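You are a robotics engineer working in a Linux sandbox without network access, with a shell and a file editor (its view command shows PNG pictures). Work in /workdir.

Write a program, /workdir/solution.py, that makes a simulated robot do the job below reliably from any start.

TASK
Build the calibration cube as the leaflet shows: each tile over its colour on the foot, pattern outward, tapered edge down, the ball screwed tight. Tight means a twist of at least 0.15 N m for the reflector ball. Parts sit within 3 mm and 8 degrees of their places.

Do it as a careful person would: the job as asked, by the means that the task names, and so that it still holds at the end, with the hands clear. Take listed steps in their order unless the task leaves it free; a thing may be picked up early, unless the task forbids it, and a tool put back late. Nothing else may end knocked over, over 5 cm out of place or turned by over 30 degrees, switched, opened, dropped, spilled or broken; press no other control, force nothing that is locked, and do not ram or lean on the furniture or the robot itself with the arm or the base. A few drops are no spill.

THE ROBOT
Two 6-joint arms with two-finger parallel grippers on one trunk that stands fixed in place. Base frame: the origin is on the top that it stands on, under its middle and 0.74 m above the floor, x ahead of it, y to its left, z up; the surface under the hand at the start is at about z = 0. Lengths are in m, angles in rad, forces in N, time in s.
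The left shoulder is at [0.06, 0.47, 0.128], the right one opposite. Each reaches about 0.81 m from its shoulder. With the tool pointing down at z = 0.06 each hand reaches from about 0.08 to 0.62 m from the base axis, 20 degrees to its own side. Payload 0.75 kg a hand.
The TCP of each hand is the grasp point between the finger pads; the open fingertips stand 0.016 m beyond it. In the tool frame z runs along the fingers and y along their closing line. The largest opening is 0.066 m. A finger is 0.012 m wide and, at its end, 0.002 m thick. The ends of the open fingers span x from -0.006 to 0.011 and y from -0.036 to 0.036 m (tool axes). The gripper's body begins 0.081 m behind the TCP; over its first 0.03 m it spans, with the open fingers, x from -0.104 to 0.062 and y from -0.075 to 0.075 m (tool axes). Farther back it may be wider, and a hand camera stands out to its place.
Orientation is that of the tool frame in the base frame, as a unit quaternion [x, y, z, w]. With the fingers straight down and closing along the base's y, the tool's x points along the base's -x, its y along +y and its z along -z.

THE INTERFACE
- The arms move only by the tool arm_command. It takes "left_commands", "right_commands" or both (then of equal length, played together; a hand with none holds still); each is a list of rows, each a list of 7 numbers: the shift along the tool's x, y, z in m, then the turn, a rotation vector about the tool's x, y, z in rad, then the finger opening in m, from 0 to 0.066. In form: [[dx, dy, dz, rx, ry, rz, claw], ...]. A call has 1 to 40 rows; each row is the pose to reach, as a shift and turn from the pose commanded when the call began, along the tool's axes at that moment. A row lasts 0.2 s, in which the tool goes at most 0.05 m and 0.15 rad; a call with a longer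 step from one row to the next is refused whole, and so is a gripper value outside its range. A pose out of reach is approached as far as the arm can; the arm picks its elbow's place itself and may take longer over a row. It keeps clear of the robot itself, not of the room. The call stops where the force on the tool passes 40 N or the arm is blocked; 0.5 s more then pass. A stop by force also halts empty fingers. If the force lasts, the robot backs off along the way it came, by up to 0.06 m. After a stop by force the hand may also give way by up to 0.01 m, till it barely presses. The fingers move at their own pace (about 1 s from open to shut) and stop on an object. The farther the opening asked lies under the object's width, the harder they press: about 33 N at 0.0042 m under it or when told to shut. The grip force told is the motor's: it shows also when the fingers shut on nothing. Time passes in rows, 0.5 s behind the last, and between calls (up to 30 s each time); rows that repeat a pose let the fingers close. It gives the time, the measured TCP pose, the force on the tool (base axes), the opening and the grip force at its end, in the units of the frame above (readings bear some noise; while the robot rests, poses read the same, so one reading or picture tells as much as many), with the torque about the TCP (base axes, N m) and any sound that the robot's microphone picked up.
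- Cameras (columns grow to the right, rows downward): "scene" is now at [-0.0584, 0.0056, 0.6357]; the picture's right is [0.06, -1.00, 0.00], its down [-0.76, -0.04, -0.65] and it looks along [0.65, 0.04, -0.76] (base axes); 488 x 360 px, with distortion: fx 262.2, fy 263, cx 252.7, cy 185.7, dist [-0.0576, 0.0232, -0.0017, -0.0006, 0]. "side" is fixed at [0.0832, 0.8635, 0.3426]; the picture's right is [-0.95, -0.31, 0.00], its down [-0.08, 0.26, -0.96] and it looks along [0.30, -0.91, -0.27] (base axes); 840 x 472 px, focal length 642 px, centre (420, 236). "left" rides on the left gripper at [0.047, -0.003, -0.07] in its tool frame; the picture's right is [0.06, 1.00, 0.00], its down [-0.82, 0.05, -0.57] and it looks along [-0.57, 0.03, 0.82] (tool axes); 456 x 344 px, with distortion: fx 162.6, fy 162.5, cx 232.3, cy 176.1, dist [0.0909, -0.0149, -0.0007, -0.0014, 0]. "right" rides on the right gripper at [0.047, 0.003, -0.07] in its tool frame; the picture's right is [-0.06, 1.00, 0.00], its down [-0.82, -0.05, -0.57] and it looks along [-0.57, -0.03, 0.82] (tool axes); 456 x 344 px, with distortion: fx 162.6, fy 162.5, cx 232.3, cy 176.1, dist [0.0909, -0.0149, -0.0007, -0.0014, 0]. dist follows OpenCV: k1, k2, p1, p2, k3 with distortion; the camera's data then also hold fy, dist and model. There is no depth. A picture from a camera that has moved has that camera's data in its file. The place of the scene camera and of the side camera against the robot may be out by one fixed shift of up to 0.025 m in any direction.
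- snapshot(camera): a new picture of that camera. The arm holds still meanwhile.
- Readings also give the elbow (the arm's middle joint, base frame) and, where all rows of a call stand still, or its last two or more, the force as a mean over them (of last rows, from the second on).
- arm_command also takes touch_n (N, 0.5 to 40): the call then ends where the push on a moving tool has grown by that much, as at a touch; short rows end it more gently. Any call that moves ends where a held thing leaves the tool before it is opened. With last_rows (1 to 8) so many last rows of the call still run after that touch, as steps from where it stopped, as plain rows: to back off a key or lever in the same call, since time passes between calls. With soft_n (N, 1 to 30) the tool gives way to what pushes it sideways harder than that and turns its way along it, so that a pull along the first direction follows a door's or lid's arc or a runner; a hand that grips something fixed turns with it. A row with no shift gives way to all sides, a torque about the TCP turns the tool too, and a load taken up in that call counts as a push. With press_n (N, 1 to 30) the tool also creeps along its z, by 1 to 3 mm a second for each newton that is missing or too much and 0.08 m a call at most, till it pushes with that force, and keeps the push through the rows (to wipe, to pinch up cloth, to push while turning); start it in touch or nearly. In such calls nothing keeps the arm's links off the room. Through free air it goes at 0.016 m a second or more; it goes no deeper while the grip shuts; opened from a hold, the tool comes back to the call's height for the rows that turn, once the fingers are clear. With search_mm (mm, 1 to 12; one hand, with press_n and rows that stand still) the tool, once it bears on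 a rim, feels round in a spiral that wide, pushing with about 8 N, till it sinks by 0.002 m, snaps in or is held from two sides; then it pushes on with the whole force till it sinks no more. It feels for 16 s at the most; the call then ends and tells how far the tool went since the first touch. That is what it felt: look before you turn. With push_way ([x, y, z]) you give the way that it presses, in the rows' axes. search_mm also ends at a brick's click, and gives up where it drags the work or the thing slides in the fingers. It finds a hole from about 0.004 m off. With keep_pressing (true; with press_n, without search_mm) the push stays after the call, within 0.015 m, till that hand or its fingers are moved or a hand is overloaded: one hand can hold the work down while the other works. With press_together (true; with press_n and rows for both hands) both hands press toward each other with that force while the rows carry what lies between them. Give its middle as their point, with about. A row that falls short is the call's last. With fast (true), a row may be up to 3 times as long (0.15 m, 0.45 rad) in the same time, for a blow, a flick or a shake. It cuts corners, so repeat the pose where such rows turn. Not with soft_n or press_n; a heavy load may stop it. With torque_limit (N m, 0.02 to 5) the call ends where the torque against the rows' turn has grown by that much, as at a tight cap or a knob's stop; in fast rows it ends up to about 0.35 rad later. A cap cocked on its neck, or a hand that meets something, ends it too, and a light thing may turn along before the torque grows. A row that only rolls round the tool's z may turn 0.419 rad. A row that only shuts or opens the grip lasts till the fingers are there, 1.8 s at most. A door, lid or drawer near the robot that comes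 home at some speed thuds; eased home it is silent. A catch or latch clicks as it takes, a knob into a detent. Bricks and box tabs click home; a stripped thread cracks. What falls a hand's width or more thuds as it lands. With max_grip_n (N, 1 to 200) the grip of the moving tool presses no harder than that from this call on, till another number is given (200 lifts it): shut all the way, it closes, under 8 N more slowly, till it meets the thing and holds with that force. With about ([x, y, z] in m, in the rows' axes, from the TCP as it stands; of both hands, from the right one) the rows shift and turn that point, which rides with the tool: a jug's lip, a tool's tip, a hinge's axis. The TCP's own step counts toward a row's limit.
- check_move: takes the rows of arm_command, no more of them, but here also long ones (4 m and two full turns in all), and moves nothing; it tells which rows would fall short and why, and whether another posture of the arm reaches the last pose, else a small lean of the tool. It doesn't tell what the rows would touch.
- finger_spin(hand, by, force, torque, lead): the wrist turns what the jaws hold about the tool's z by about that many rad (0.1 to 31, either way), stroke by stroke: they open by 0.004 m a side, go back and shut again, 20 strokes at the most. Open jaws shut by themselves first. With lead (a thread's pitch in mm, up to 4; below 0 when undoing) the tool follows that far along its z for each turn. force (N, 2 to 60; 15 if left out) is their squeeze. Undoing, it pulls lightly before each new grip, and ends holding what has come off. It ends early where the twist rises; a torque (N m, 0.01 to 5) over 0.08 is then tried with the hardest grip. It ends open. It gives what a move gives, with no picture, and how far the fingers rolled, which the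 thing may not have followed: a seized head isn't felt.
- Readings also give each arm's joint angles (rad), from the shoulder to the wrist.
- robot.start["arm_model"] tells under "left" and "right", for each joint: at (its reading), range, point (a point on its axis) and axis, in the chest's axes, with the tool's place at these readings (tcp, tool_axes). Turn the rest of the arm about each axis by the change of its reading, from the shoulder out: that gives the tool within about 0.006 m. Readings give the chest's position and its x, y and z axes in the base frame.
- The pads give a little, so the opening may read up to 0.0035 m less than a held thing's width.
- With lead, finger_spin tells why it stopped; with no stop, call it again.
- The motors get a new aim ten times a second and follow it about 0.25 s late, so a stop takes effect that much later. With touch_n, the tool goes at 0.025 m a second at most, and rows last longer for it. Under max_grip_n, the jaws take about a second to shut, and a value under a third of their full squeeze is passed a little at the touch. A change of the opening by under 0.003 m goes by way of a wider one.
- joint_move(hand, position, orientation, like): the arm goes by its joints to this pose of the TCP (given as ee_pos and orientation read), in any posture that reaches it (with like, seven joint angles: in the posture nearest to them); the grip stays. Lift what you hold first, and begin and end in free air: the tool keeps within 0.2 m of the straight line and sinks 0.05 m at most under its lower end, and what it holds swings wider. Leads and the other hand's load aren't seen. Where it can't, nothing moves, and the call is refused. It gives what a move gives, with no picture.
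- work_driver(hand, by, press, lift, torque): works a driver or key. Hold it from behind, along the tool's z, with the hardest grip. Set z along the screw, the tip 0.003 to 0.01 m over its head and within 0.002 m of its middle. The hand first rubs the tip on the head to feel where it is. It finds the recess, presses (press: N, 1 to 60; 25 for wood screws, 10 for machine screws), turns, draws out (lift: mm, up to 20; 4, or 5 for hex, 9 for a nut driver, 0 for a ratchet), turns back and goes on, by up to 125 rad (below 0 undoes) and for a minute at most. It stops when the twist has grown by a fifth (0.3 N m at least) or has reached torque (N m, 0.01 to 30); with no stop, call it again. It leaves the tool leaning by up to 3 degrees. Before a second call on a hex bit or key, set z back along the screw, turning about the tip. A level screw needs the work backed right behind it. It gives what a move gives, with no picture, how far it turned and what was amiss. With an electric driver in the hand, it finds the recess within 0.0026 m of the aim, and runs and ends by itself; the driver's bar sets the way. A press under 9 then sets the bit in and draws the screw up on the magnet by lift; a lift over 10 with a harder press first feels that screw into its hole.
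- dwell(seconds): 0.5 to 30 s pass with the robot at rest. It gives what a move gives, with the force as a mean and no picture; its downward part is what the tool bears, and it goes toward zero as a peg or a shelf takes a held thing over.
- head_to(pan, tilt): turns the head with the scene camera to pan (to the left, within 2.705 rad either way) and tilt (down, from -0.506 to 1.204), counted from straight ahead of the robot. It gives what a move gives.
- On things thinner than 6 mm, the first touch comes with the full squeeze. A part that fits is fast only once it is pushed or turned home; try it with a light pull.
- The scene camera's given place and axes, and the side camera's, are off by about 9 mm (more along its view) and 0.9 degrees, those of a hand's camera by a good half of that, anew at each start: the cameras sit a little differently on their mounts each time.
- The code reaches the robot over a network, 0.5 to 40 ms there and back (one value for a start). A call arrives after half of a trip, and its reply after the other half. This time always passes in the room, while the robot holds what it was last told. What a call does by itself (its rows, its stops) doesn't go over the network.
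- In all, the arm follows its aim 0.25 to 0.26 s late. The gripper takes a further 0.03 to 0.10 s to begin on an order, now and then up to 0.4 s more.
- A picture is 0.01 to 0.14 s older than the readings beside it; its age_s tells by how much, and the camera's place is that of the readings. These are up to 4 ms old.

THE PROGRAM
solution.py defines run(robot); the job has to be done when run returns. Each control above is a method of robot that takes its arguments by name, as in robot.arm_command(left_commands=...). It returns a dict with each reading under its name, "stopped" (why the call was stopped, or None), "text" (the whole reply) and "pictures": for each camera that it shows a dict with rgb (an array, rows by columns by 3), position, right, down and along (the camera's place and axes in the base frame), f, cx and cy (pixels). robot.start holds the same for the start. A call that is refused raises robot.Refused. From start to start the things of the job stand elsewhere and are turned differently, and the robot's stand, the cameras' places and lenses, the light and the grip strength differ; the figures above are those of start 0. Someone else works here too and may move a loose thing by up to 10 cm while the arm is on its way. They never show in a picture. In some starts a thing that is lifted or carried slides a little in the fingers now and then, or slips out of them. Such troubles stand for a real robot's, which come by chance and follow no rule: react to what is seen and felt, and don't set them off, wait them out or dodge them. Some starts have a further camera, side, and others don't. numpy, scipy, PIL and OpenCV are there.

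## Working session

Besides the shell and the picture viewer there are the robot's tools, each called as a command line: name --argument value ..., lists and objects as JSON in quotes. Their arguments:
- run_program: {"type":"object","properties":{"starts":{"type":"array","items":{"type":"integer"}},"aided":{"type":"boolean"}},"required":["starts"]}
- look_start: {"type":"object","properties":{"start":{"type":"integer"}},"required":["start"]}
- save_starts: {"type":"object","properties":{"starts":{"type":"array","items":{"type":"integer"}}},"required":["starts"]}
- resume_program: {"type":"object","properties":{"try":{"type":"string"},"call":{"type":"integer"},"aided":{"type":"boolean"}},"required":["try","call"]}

Start 0 reads:
clock: 0.0
left_ee_pos: [0.2963, 0.1928, 0.2698]
left_orientation: [0.001, 1.0, 0.005, -0.005]
left_wrist_force: [0.4, 0.1, -0.4]
left_torque: [0.0, 0.03, -0.01]
left_width: 0.066
left_gripper_force: 0.1
left_joint angles: [0.864, 0.037, 0.0, 1.388, 0.002, 1.733, 0.862]
left_elbow: [0.1059, 0.416, 0.426]
right_ee_pos: [0.352, -0.0315, 0.2154]
right_orientation: [-0.002, 1.0, -0.007, -0.004]
right_wrist_force: [-1.4, -0.5, -0.9]
right_torque: [0.02, 0.0, 0.01]
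right_width: 0.066
right_gripper_force: 0.1
right_joint angles: [0.983, 0.78, 0.0, 0.394, 0.0, 1.983, 0.979]
right_elbow: [0.2, -0.259, 0.299]
chest position: [0.0, -0.0001, 0.1279]
chest axes: [[1.0, 0.0, 0.0], [0.0, 1.0, 0.0], [0.0, 0.0, 1.0]]
head pan, tilt: [0.056, 0.867]
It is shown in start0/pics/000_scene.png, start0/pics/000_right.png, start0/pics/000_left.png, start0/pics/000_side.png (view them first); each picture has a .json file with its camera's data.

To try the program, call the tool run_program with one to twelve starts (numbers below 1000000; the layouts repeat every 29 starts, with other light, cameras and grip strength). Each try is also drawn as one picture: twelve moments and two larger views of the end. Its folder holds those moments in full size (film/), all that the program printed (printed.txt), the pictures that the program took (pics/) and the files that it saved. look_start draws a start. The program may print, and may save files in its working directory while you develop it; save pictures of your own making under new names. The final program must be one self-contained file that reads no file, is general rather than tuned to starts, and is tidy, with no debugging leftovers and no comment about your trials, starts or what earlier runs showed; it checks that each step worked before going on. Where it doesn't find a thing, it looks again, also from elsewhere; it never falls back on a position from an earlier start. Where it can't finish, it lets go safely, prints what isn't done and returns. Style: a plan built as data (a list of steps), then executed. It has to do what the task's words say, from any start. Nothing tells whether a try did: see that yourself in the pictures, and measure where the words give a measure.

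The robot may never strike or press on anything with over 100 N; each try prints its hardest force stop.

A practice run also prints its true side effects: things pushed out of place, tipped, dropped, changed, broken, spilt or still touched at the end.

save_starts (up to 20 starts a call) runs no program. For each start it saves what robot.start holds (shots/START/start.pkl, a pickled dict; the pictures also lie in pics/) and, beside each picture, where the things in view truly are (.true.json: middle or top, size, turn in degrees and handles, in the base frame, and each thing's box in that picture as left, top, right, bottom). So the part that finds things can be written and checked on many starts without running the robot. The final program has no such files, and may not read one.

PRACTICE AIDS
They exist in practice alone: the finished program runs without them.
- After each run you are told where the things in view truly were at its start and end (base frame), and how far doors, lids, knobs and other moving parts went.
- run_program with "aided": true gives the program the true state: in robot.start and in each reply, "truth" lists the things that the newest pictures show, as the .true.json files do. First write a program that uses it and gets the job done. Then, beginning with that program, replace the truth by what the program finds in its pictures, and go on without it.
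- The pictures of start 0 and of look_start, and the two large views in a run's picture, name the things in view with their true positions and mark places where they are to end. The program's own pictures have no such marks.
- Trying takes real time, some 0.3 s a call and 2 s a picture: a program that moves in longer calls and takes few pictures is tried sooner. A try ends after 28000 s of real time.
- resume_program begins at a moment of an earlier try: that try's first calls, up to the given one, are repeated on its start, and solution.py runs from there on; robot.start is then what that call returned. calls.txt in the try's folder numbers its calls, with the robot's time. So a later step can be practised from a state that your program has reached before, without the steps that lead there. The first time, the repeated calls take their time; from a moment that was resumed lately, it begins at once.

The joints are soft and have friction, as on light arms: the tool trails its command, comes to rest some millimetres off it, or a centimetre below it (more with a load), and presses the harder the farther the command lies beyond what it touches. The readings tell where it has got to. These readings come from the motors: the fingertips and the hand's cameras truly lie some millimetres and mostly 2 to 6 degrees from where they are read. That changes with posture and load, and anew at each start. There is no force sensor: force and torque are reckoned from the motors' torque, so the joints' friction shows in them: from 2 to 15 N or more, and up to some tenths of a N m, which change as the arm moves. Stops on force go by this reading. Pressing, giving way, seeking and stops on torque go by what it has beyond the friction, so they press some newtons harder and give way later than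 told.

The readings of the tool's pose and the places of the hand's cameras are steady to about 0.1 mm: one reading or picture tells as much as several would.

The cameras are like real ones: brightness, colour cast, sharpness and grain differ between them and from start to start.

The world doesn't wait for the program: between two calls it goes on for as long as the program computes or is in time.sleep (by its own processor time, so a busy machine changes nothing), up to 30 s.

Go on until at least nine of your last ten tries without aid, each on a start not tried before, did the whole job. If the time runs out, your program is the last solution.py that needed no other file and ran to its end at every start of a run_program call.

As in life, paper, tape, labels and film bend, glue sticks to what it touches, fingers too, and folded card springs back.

```bash
cd /workdir; ls -laR . | head -60; for f in start0/pics/*.json; do echo $f; cat $f; echo; done; nproc; free -g; python3 -V
```

```text
.:
total 16
drwxr-xr-x  4 agent agent 4096 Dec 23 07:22 .
drwxr-xr-x 22 root  root  4096 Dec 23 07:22 ..
drwxr-xr-x  2 agent agent 4096 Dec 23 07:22 pics
drwxr-xr-x  3 agent agent 4096 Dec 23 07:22 start0

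./pics:
total 8
drwxr-xr-x 2 agent agent 4096 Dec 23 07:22 .
drwxr-xr-x 4 agent agent 4096 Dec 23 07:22 ..

./start0:
total 12
drwxr-xr-x 3 agent agent 4096 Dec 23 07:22 .
drwxr-xr-x 4 agent agent 4096 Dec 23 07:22 ..
drwxr-xr-x 2 agent agent 4096 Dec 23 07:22 pics

./start0/pics:
total 1228
drwxr-xr-x 2 agent agent   4096 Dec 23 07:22 .
drwxr-xr-x 3 agent agent   4096 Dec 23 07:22 ..
-rw-r--r-- 1 agent agent    276 Jan  1  1970 000_left.json
-rw-r--r-- 1 agent agent 247222 Jan  1  1970 000_left.png
-rw-r--r-- 1 agent agent    281 Jan  1  1970 000_right.json
-rw-r--r-- 1 agent agent 217876 Jan  1  1970 000_right.png
-rw-r--r-- 1 agent agent    278 Jan  1  1970 000_scene.json
-rw-r--r-- 1 agent agent 256703 Jan  1  1970 000_scene.png
-rw-r--r-- 1 agent agent    198 Jan  1  1970 000_side.json
-rw-r--r-- 1 agent agent 500951 Jan  1  1970 000_side.png
start0/pics/000_left.json
{"position": [0.2503, 0.189, 0.3406], "right": [-0.0577, 0.9983, 0.0121], "down": [0.822, 0.0405, 0.5682], "along": [0.5666, 0.0427, -0.8229], "f": 162.6, "cx": 232.3, "cy": 176.1, "fy": 162.5, "dist": [0.0909, -0.0149, -0.0007, -0.0014, 0], "model": "radial", "age_s": 0.082}
start0/pics/000_right.json
{"position": [0.3047, -0.0289, 0.2849], "right": [0.0561, 0.9983, -0.0127], "down": [0.8208, -0.0389, 0.5698], "along": [0.5684, -0.0424, -0.8216], "f": 162.6, "cx": 232.3, "cy": 176.1, "fy": 162.5, "dist": [0.0909, -0.0149, -0.0007, -0.0014, 0], "model": "radial", "age_s": 0.099}
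start0/pics/000_scene.json
{"position": [-0.0584, 0.0056, 0.6357], "right": [0.055, -0.9985, 0.0], "down": [-0.7613, -0.0419, -0.6471], "along": [0.6461, 0.0356, -0.7624], "f": 262.2, "cx": 252.7, "cy": 185.7, "fy": 263.0, "dist": [-0.0576, 0.0232, -0.0017, -0.0006, 0], "model": "radial", "age_s": 0.097}
start0/pics/000_side.json
{"position": [0.0832, 0.8635, 0.3426], "right": [-0.9501, -0.312, 0.0], "down": [-0.0845, 0.2573, -0.9626], "along": [0.3003, -0.9146, -0.2709], "f": 642.2, "cx": 420.0, "cy": 236.0, "age_s": 0.093}
2
               total        used        free      shared  buff/cache   available
Mem:               3           0           3           0           0           3
Swap:              0           0           0
Python 3.13.15
```

View /workdir/start0/pics/000_scene.png

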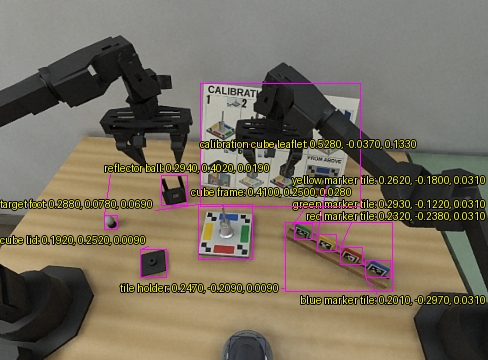

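View /workdir/start0/pics/000_right.png

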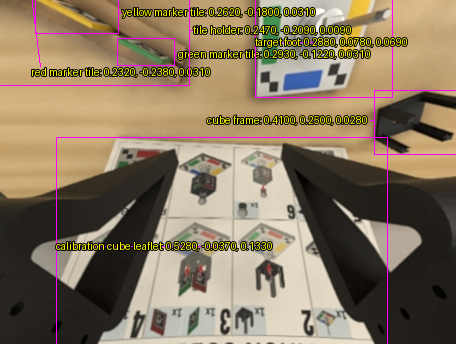

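View /workdir/start0/pics/000_left.png

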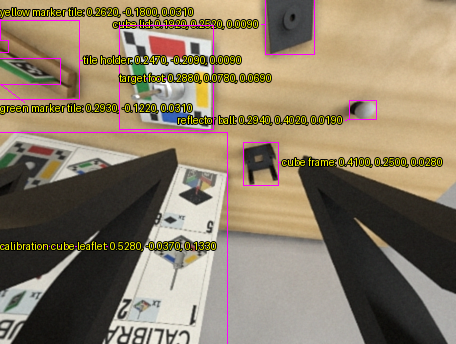

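View /workdir/start0/pics/000_side.png

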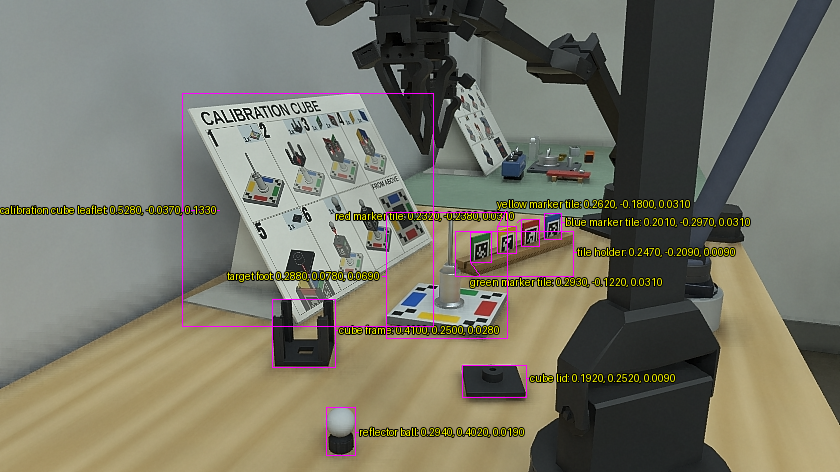

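save_starts --starts '[0,1,2,3,4,5,6,7,8,9,10,11,12,13,14,15,16,17,18,19]'

```text
shots/0: start.pkl, pics/000_scene.true.json, pics/000_right.true.json, pics/000_left.true.json, pics/000_side.true.json
shots/1: start.pkl, pics/000_scene.true.json, pics/000_right.true.json, pics/000_left.true.json, pics/000_side.true.json
shots/2: start.pkl, pics/000_scene.true.json, pics/000_right.true.json, pics/000_left.true.json, pics/000_side.true.json
shots/3: start.pkl, pics/000_scene.true.json, pics/000_right.true.json, pics/000_left.true.json, pics/000_side.true.json
shots/4: start.pkl, pics/000_scene.true.json, pics/000_right.true.json, pics/000_left.true.json, pics/000_side.true.json
shots/5: start.pkl, pics/000_scene.true.json, pics/000_right.true.json, pics/000_left.true.json, pics/000_side.true.json
shots/6: start.pkl, pics/000_scene.true.json, pics/000_right.true.json, pics/000_left.true.json, pics/000_side.true.json
shots/7: start.pkl, pics/000_scene.true.json, pics/000_right.true.json, pics/000_left.true.json, pics/000_side.true.json
shots/8: start.pkl, pics/000_scene.true.json, pics/000_right.true.json, pics/000_left.true.json, pics/000_side.true.json
shots/9: start.pkl, pics/000_scene.true.json, pics/000_right.true.json, pics/000_left.true.json, pics/000_side.true.json
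shots/10: start.pkl, pics/000_scene.true.json, pics/000_right.true.json, pics/000_left.true.json, pics/000_side.true.json
shots/11: start.pkl, pics/000_scene.true.json, pics/000_right.true.json, pics/000_left.true.json, pics/000_side.true.json
shots/12: start.pkl, pics/000_scene.true.json, pics/000_right.true.json, pics/000_left.true.json, pics/000_side.true.json
shots/13: start.pkl, pics/000_scene.true.json, pics/000_right.true.json, pics/000_left.true.json, pics/000_side.true.json
shots/14: start.pkl, pics/000_scene.true.json, pics/000_right.true.json, pics/000_left.true.json, pics/000_side.true.json
shots/15: start.pkl, pics/000_scene.true.json, pics/000_right.true.json, pics/000_left.true.json, pics/000_side.true.json
shots/16: start.pkl, pics/000_scene.true.json, pics/000_right.true.json, pics/000_left.true.json, pics/000_side.true.json
shots/17: start.pkl, pics/000_scene.true.json, pics/000_right.true.json, pics/000_left.true.json, pics/000_side.true.json
shots/18: start.pkl, pics/000_scene.true.json, pics/000_right.true.json, pics/000_left.true.json, pics/000_side.true.json
shots/19: start.pkl, pics/000_scene.true.json, pics/000_right.true.json, pics/000_left.true.json, pics/000_side.true.json
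```

look_start --start 1

```text
clock: 0.0
left_ee_pos: [0.3519, 0.0283, 0.203]
left_orientation: [0.003, 1.0, 0.016, -0.011]
left_wrist_force: [3.1, -4.1, 1.9]
left_torque: [0.1, 0.09, 0.03]
left_width: 0.0659
left_gripper_force: 0.1
left_joint angles: [0.986, 0.819, 0.0, 0.367, 0.0, 1.997, 0.979]
left_elbow: [0.2031, 0.2529, 0.2899]
right_ee_pos: [0.3191, -0.2706, 0.3062]
right_orientation: [-0.001, 1.0, -0.004, -0.004]
right_wrist_force: [-0.2, -0.2, -0.3]
right_torque: [0.01, -0.02, -0.01]
right_width: 0.0659
right_gripper_force: 0.1
right_joint angles: [0.656, -0.068, 0.0, 1.388, -0.002, 1.836, 0.654]
right_elbow: [0.091, -0.446, 0.431]
chest position: [-0.0001, -0.0001, 0.1281]
chest axes: [[1.0, 0.0, 0.0], [0.0, 1.0, 0.0], [0.0, 0.0, 1.0]]
head pan, tilt: [-0.035, 0.918]
pictures: runs/002_start1/pics/000_scene.png, runs/002_start1/pics/000_right.png, runs/002_start1/pics/000_left.png, runs/002_start1/pics/000_side.png
```

```bash
cd /workdir; ls . runs runs/* shots/0 shots/0/pics; cat shots/0/pics/000_scene.true.json; echo; cat shots/0/pics/000_side.true.json; python3 -c "
import pickle
s=pickle.load(open('shots/0/start.pkl','rb'))
for k,v in s.items():
    if k=='pictures':
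        for c,p in v.items(): print(c,{kk:(vv if kk!='rgb' else vv.shape) for kk,vv in p.items()})
    else: print(k,v)
"
```

```text
.:
pics
runs
shots
start0

runs:
002_start1

runs/002_start1:
pics

shots/0:
pics
start.pkl

shots/0/pics:
000_left.json
000_left.png
000_left.true.json
000_right.json
000_right.png
000_right.true.json
000_scene.json
000_scene.png
000_scene.true.json
000_side.json
000_side.png
000_side.true.json
{"time_s": 0.0, "things": [{"name": "cube frame", "centre": [0.41, 0.25, 0.028], "size": [0.059, 0.059, 0.056], "yaw": 109.0, "tilt": 0, "foot_top_z": [0.0, 0.056], "box": [161, 175, 187, 205]}, {"name": "red marker tile", "centre": [0.232, -0.238, 0.031], "size": [0.043, 0.004, 0.05], "yaw": -118.0, "tilt": 0, "foot_top_z": [0.006, 0.056], "box": [340, 247, 362, 264]}, {"name": "green marker tile", "centre": [0.293, -0.122, 0.031], "size": [0.043, 0.004, 0.05], "yaw": -118.0, "tilt": 0, "foot_top_z": [0.006, 0.056], "box": [294, 223, 312, 239]}, {"name": "blue marker tile", "centre": [0.201, -0.297, 0.031], "size": [0.043, 0.004, 0.05], "yaw": -118.0, "tilt": 0, "foot_top_z": [0.006, 0.056], "box": [365, 260, 390, 277]}, {"name": "yellow marker tile", "centre": [0.262, -0.18, 0.031], "size": [0.043, 0.004, 0.05], "yaw": -118.0, "tilt": 0, "foot_top_z": [0.006, 0.056], "box": [317, 234, 336, 251]}, {"name": "cube lid", "centre": [0.192, 0.252, 0.009], "size": [0.059, 0.059, 0.019], "yaw": 110.0, "tilt": 0, "foot_top_z": [0.0, 0.019], "box": [140, 249, 166, 277]}, {"name": "reflector ball", "centre": [0.294, 0.402, 0.019], "size": [0.025, 0.025, 0.038], "yaw": 178.0, "tilt": 0, "foot_top_z": [0.0, 0.038], "box": [104, 215, 117, 229]}, {"name": "calibration cube leaflet", "centre": [0.528, -0.037, 0.133], "size": [0.42, 0.193, 0.265], "yaw": -97.0,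 "tilt": 0, "foot_top_z": [0.0, 0.265], "box": [200, 83, 360, 206]}, {"name": "target foot", "centre": [0.288, 0.078, 0.069], "size": [0.13, 0.13, 0.138], "yaw": -90.0, "tilt": 0, "foot_top_z": [0.0, 0.139], "box": [198, 204, 252, 259]}, {"name": "tile holder", "centre": [0.247, -0.209, 0.009], "size": [0.27, 0.044, 0.018], "yaw": -118.0, "tilt": 0, "foot_top_z": [0.0, 0.018], "box": [285, 222, 392, 291]}]}
{"time_s": 0.0, "things": [{"name": "cube frame", "centre": [0.41, 0.25, 0.028], "size": [0.059, 0.059, 0.056], "yaw": 109.0, "tilt": 0, "foot_top_z": [0.0, 0.056], "box": [272, 299, 335, 367]}, {"name": "red marker tile", "centre": [0.232, -0.238, 0.031], "size": [0.043, 0.004, 0.05], "yaw": -118.0, "tilt": 0, "foot_top_z": [0.006, 0.056], "box": [521, 219, 539, 246]}, {"name": "green marker tile", "centre": [0.293, -0.122, 0.031], "size": [0.043, 0.004, 0.05], "yaw": -118.0, "tilt": 0, "foot_top_z": [0.006, 0.056], "box": [470, 232, 491, 262]}, {"name": "blue marker tile", "centre": [0.201, -0.297, 0.031], "size": [0.043, 0.004, 0.05], "yaw": -118.0, "tilt": 0, "foot_top_z": [0.006, 0.056], "box": [544, 213, 561, 239]}, {"name": "yellow marker tile", "centre": [0.262, -0.18, 0.031], "size": [0.043, 0.004, 0.05], "yaw": -118.0, "tilt": 0, "foot_top_z": [0.006, 0.056], "box": [497, 226, 516, 253]}, {"name": "cube lid", "centre": [0.192, 0.252, 0.009], "size": [0.059, 0.059, 0.019], "yaw": 110.0, "tilt": 0, "foot_top_z": [0.0, 0.019], "box": [462, 365, 526, 397]}, {"name": "reflector ball", "centre": [0.294, 0.402, 0.019], "size": [0.025, 0.025, 0.038], "yaw": 178.0, "tilt": 0, "foot_top_z": [0.0, 0.038], "box": [326, 407, 355, 455]}, {"name": "calibration cube leaflet", "centre": [0.528, -0.037, 0.133], "size": [0.42, 0.193, 0.265], "yaw": -97.0, "tilt": 0, "foot_top_z":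 [0.0, 0.265], "box": [182, 93, 433, 326]}, {"name": "target foot", "centre": [0.288, 0.078, 0.069], "size": [0.13, 0.13, 0.138], "yaw": -90.0, "tilt": 0, "foot_top_z": [0.0, 0.139], "box": [386, 212, 507, 338]}, {"name": "tile holder", "centre": [0.247, -0.209, 0.009], "size": [0.27, 0.044, 0.018], "yaw": -118.0, "tilt": 0, "foot_top_z": [0.0, 0.018], "box": [455, 231, 573, 276]}]}stopped None
text clock: 0.0
left_ee_pos: [0.2963, 0.1928, 0.2698]
left_orientation: [0.001, 1.0, 0.005, -0.005]
left_wrist_force: [0.4, 0.1, -0.4]
left_torque: [0.0, 0.03, -0.01]
left_width: 0.066
left_gripper_force: 0.1
left_joint angles: [0.864, 0.037, 0.0, 1.388, 0.002, 1.733, 0.862]
left_elbow: [0.1059, 0.416, 0.426]
right_ee_pos: [0.352, -0.0315, 0.2154]
right_orientation: [-0.002, 1.0, -0.007, -0.004]
right_wrist_force: [-1.4, -0.5, -0.9]
right_torque: [0.02, 0.0, 0.01]
right_width: 0.066
right_gripper_force: 0.1
right_joint angles: [0.983, 0.78, 0.0, 0.394, 0.0, 1.983, 0.979]
right_elbow: [0.2, -0.259, 0.299]
chest position: [0.0, -0.0001, 0.1279]
chest axes: [[1.0, 0.0, 0.0], [0.0, 1.0, 0.0], [0.0, 0.0, 1.0]]
head pan, tilt: [0.056, 0.867]
clock 0.0
left_ee_pos [0.2963, 0.1928, 0.2698]
left_orientation [0.001, 1.0, 0.005, -0.005]
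left_wrist_force [0.4, 0.1, -0.4]
left_torque [0.0, 0.03, -0.01]
left_width 0.066
left_gripper_force 0.1
left_joint angles [0.864, 0.037, 0.0, 1.388, 0.002, 1.733, 0.862]
left_elbow [0.1059, 0.416, 0.426]
right_ee_pos [0.352, -0.0315, 0.2154]
right_orientation [-0.002, 1.0, -0.007, -0.004]
right_wrist_force [-1.4, -0.5, -0.9]
right_torque [0.02, 0.0, 0.01]
right_width 0.066
right_gripper_force 0.1
right_joint angles [0.983, 0.78, 0.0, 0.394, 0.0, 1.983, 0.979]
right_elbow [0.2, -0.259, 0.299]
chest position [0.0, -0.0001, 0.1279]
chest axes [[1.0, 0.0, 0.0], [0.0, 1.0, 0.0], [0.0, 0.0, 1.0]]
head pan, tilt [0.056, 0.867]
scene {'position': array([-0.0584,  0.0056,  0.6357]), 'right': array([ 0.055 , -0.9985,  0.    ]), 'down': array([-0.7613, -0.0419, -0.6471]), 'along': array([ 0.6461,  0.0356, -0.7624]), 'f': 262.2, 'cx': 252.7, 'cy': 185.7, 'fy': 263.0, 'dist': array([-0.0576,  0.0232, -0.0017, -0.0006,  0.    ]), 'model': 'radial', 'age_s': 0.097, 'rgb': (360, 488, 3)}
right {'position': array([ 0.3047, -0.0289,  0.2849]), 'right': array([ 0.0561,  0.9983, -0.0127]), 'down': array([ 0.8208, -0.0389,  0.5698]), 'along': array([ 0.5684, -0.0424, -0.8216]), 'f': 162.6, 'cx': 232.3, 'cy': 176.1, 'fy': 162.5, 'dist': array([ 0.0909, -0.0149, -0.0007, -0.0014,  0.    ]), 'model': 'radial', 'age_s': 0.099, 'rgb': (344, 456, 3)}
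left {'position': array([0.2503, 0.189 , 0.3406]), 'right': array([-0.0577,  0.9983,  0.0121]), 'down': array([0.822 , 0.0405, 0.5682]), 'along': array([ 0.5666,  0.0427, -0.8229]), 'f': 162.6, 'cx': 232.3, 'cy': 176.1, 'fy': 162.5, 'dist': array([ 0.0909, -0.0149, -0.0007, -0.0014,  0.    ]), 'model': 'radial', 'age_s': 0.082, 'rgb': (344, 456, 3)}
side {'position': array([0.0832, 0.8635, 0.3426]), 'right': array([-0.9501, -0.312 ,  0.    ]), 'down': array([-0.0845,  0.2573, -0.9626]), 'along': array([ 0.3003, -0.9146, -0.2709]), 'f': 642.2, 'cx': 420.0, 'cy': 236.0, 'age_s': 0.093, 'rgb': (472, 840, 3)}
arm_model {'left': {'at': [0.86446, 0.03665, 0.0, 1.38684, 0.00192, 1.73329, 0.86149], 'range': [[-3.05433, 3.05433], [-1.81514, 1.22173], [0.0, 0.0], [0.03491, 3.10669], [-3.05433, 3.05433], [-1.8326, 2.19911], [-3.05433, 3.05433]], 'point': [[0.06, 0.47, -0.048], [0.06, 0.47, 0.0], [0.06, 0.47, 0.0], [0.1058, 0.4164, 0.2976], [0.2342, 0.2659, 0.327], [0.2984, 0.1906, 0.3417], [0.2972, 0.1917, 0.2369]], 'axis': [[0.0, 0.0, -1.0], [0.7607, 0.6491, 0.0], [0.0, 0.0, 0.0], [0.7607, 0.6491, 0.0], [-0.6421, 0.7525, -0.1467], [0.7609, 0.6489, -0.002], [0.0114, -0.0103, 0.9999]], 'slides': [False, False, False, False, False, False, False], 'tcp': [0.2962, 0.1927, 0.1419], 'tool_axes': [[-0.9999, 0.0024, 0.0106], [0.0025, 0.9999, 0.0103], [-0.0106, 0.0103, -0.9999]]}, 'right': {'at': [0.98332, 0.78034, 0.0, 0.39427, 0.00035, 1.98357, 0.97948], 'range': [[-3.05433, 3.05433], [-1.81514, 1.22173], [0.0, 0.0], [0.03491, 3.10669], [-3.05433, 3.05433], [-1.8326, 2.19911], [-3.05433, 3.05433]], 'point': [[0.06, -0.47, -0.048], [0.06, -0.47, 0.0], [0.06, -0.47, 0.0], [0.2005, -0.2591, 0.1713], [0.3027, -0.1055, 0.2485], [0.3539, -0.0287, 0.2871], [0.3529, -0.0302, 0.1823]], 'axis': [[0.0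, 0.0, 1.0], [-0.8323, 0.5543, 0.0], [0.0, 0.0, 0.0], [-0.8323, 0.5543, 0.0], [0.5114, 0.7679, 0.3858], [-0.8324, 0.5542, 0.0004], [-0.0095, -0.0136, -0.9999]], 'slides': [False, False, False, False, False, False, False], 'tcp': [0.352, -0.0315, 0.0874], 'tool_axes': [[-1.0, -0.0031, 0.0087], [-0.0032, 0.9999, -0.0136], [-0.0087, -0.0136, -0.9999]]}}
```

View /workdir/runs/002_start1/pics/000_side.png

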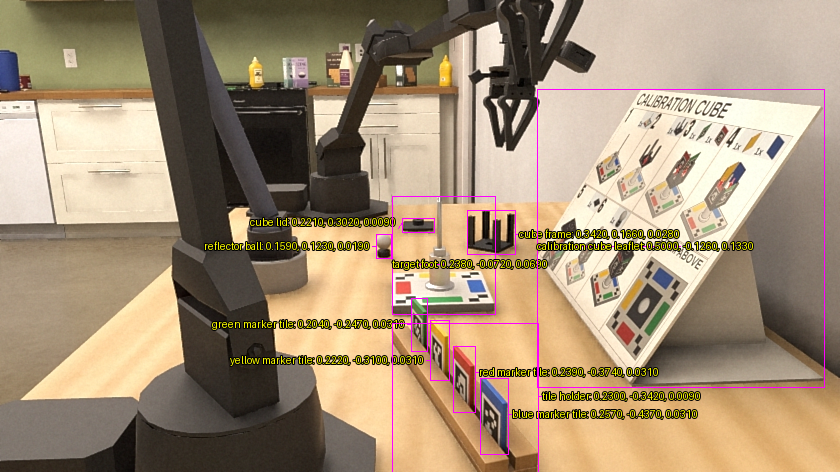

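View /workdir/runs/002_start1/pics/000_scene.png

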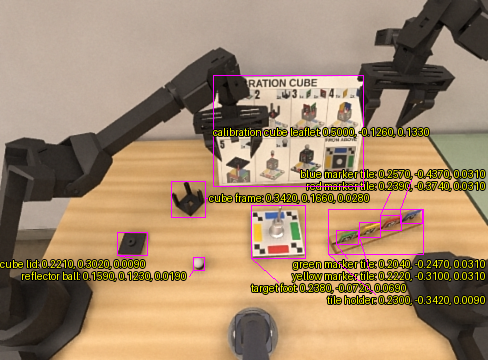

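save_starts --starts '[20,21,22,23,24,25,26,27,28,29,30,31,32,33,34,35,36,37,38,39]'

```text
shots/20: start.pkl, pics/000_scene.true.json, pics/000_right.true.json, pics/000_left.true.json, pics/000_side.true.json
shots/21: start.pkl, pics/000_scene.true.json, pics/000_right.true.json, pics/000_left.true.json, pics/000_side.true.json
shots/22: start.pkl, pics/000_scene.true.json, pics/000_right.true.json, pics/000_left.true.json, pics/000_side.true.json
shots/23: start.pkl, pics/000_scene.true.json, pics/000_right.true.json, pics/000_left.true.json, pics/000_side.true.json
shots/24: start.pkl, pics/000_scene.true.json, pics/000_right.true.json, pics/000_left.true.json, pics/000_side.true.json
shots/25: start.pkl, pics/000_scene.true.json, pics/000_right.true.json, pics/000_left.true.json, pics/000_side.true.json
shots/26: start.pkl, pics/000_scene.true.json, pics/000_right.true.json, pics/000_left.true.json, pics/000_side.true.json
shots/27: start.pkl, pics/000_scene.true.json, pics/000_right.true.json, pics/000_left.true.json, pics/000_side.true.json
shots/28: start.pkl, pics/000_scene.true.json, pics/000_right.true.json, pics/000_left.true.json, pics/000_side.true.json
shots/29: start.pkl, pics/000_scene.true.json, pics/000_right.true.json, pics/000_left.true.json, pics/000_side.true.json
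shots/30: start.pkl, pics/000_scene.true.json, pics/000_right.true.json, pics/000_left.true.json, pics/000_side.true.json
shots/31: start.pkl, pics/000_scene.true.json, pics/000_right.true.json, pics/000_left.true.json, pics/000_side.true.json
shots/32: start.pkl, pics/000_scene.true.json, pics/000_right.true.json, pics/000_left.true.json, pics/000_side.true.json
shots/33: start.pkl, pics/000_scene.true.json, pics/000_right.true.json, pics/000_left.true.json, pics/000_side.true.json
shots/34: start.pkl, pics/000_scene.true.json, pics/000_right.true.json, pics/000_left.true.json, pics/000_side.true.json
shots/35: start.pkl, pics/000_scene.true.json, pics/000_right.true.json, pics/000_left.true.json, pics/000_side.true.json
shots/36: start.pkl, pics/000_scene.true.json, pics/000_right.true.json, pics/000_left.true.json, pics/000_side.true.json
shots/37: start.pkl, pics/000_scene.true.json, pics/000_right.true.json, pics/000_left.true.json, pics/000_side.true.json
shots/38: start.pkl, pics/000_scene.true.json, pics/000_right.true.json, pics/000_left.true.json, pics/000_side.true.json
shots/39: start.pkl, pics/000_scene.true.json, pics/000_right.true.json, pics/000_left.true.json, pics/000_side.true.json
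```

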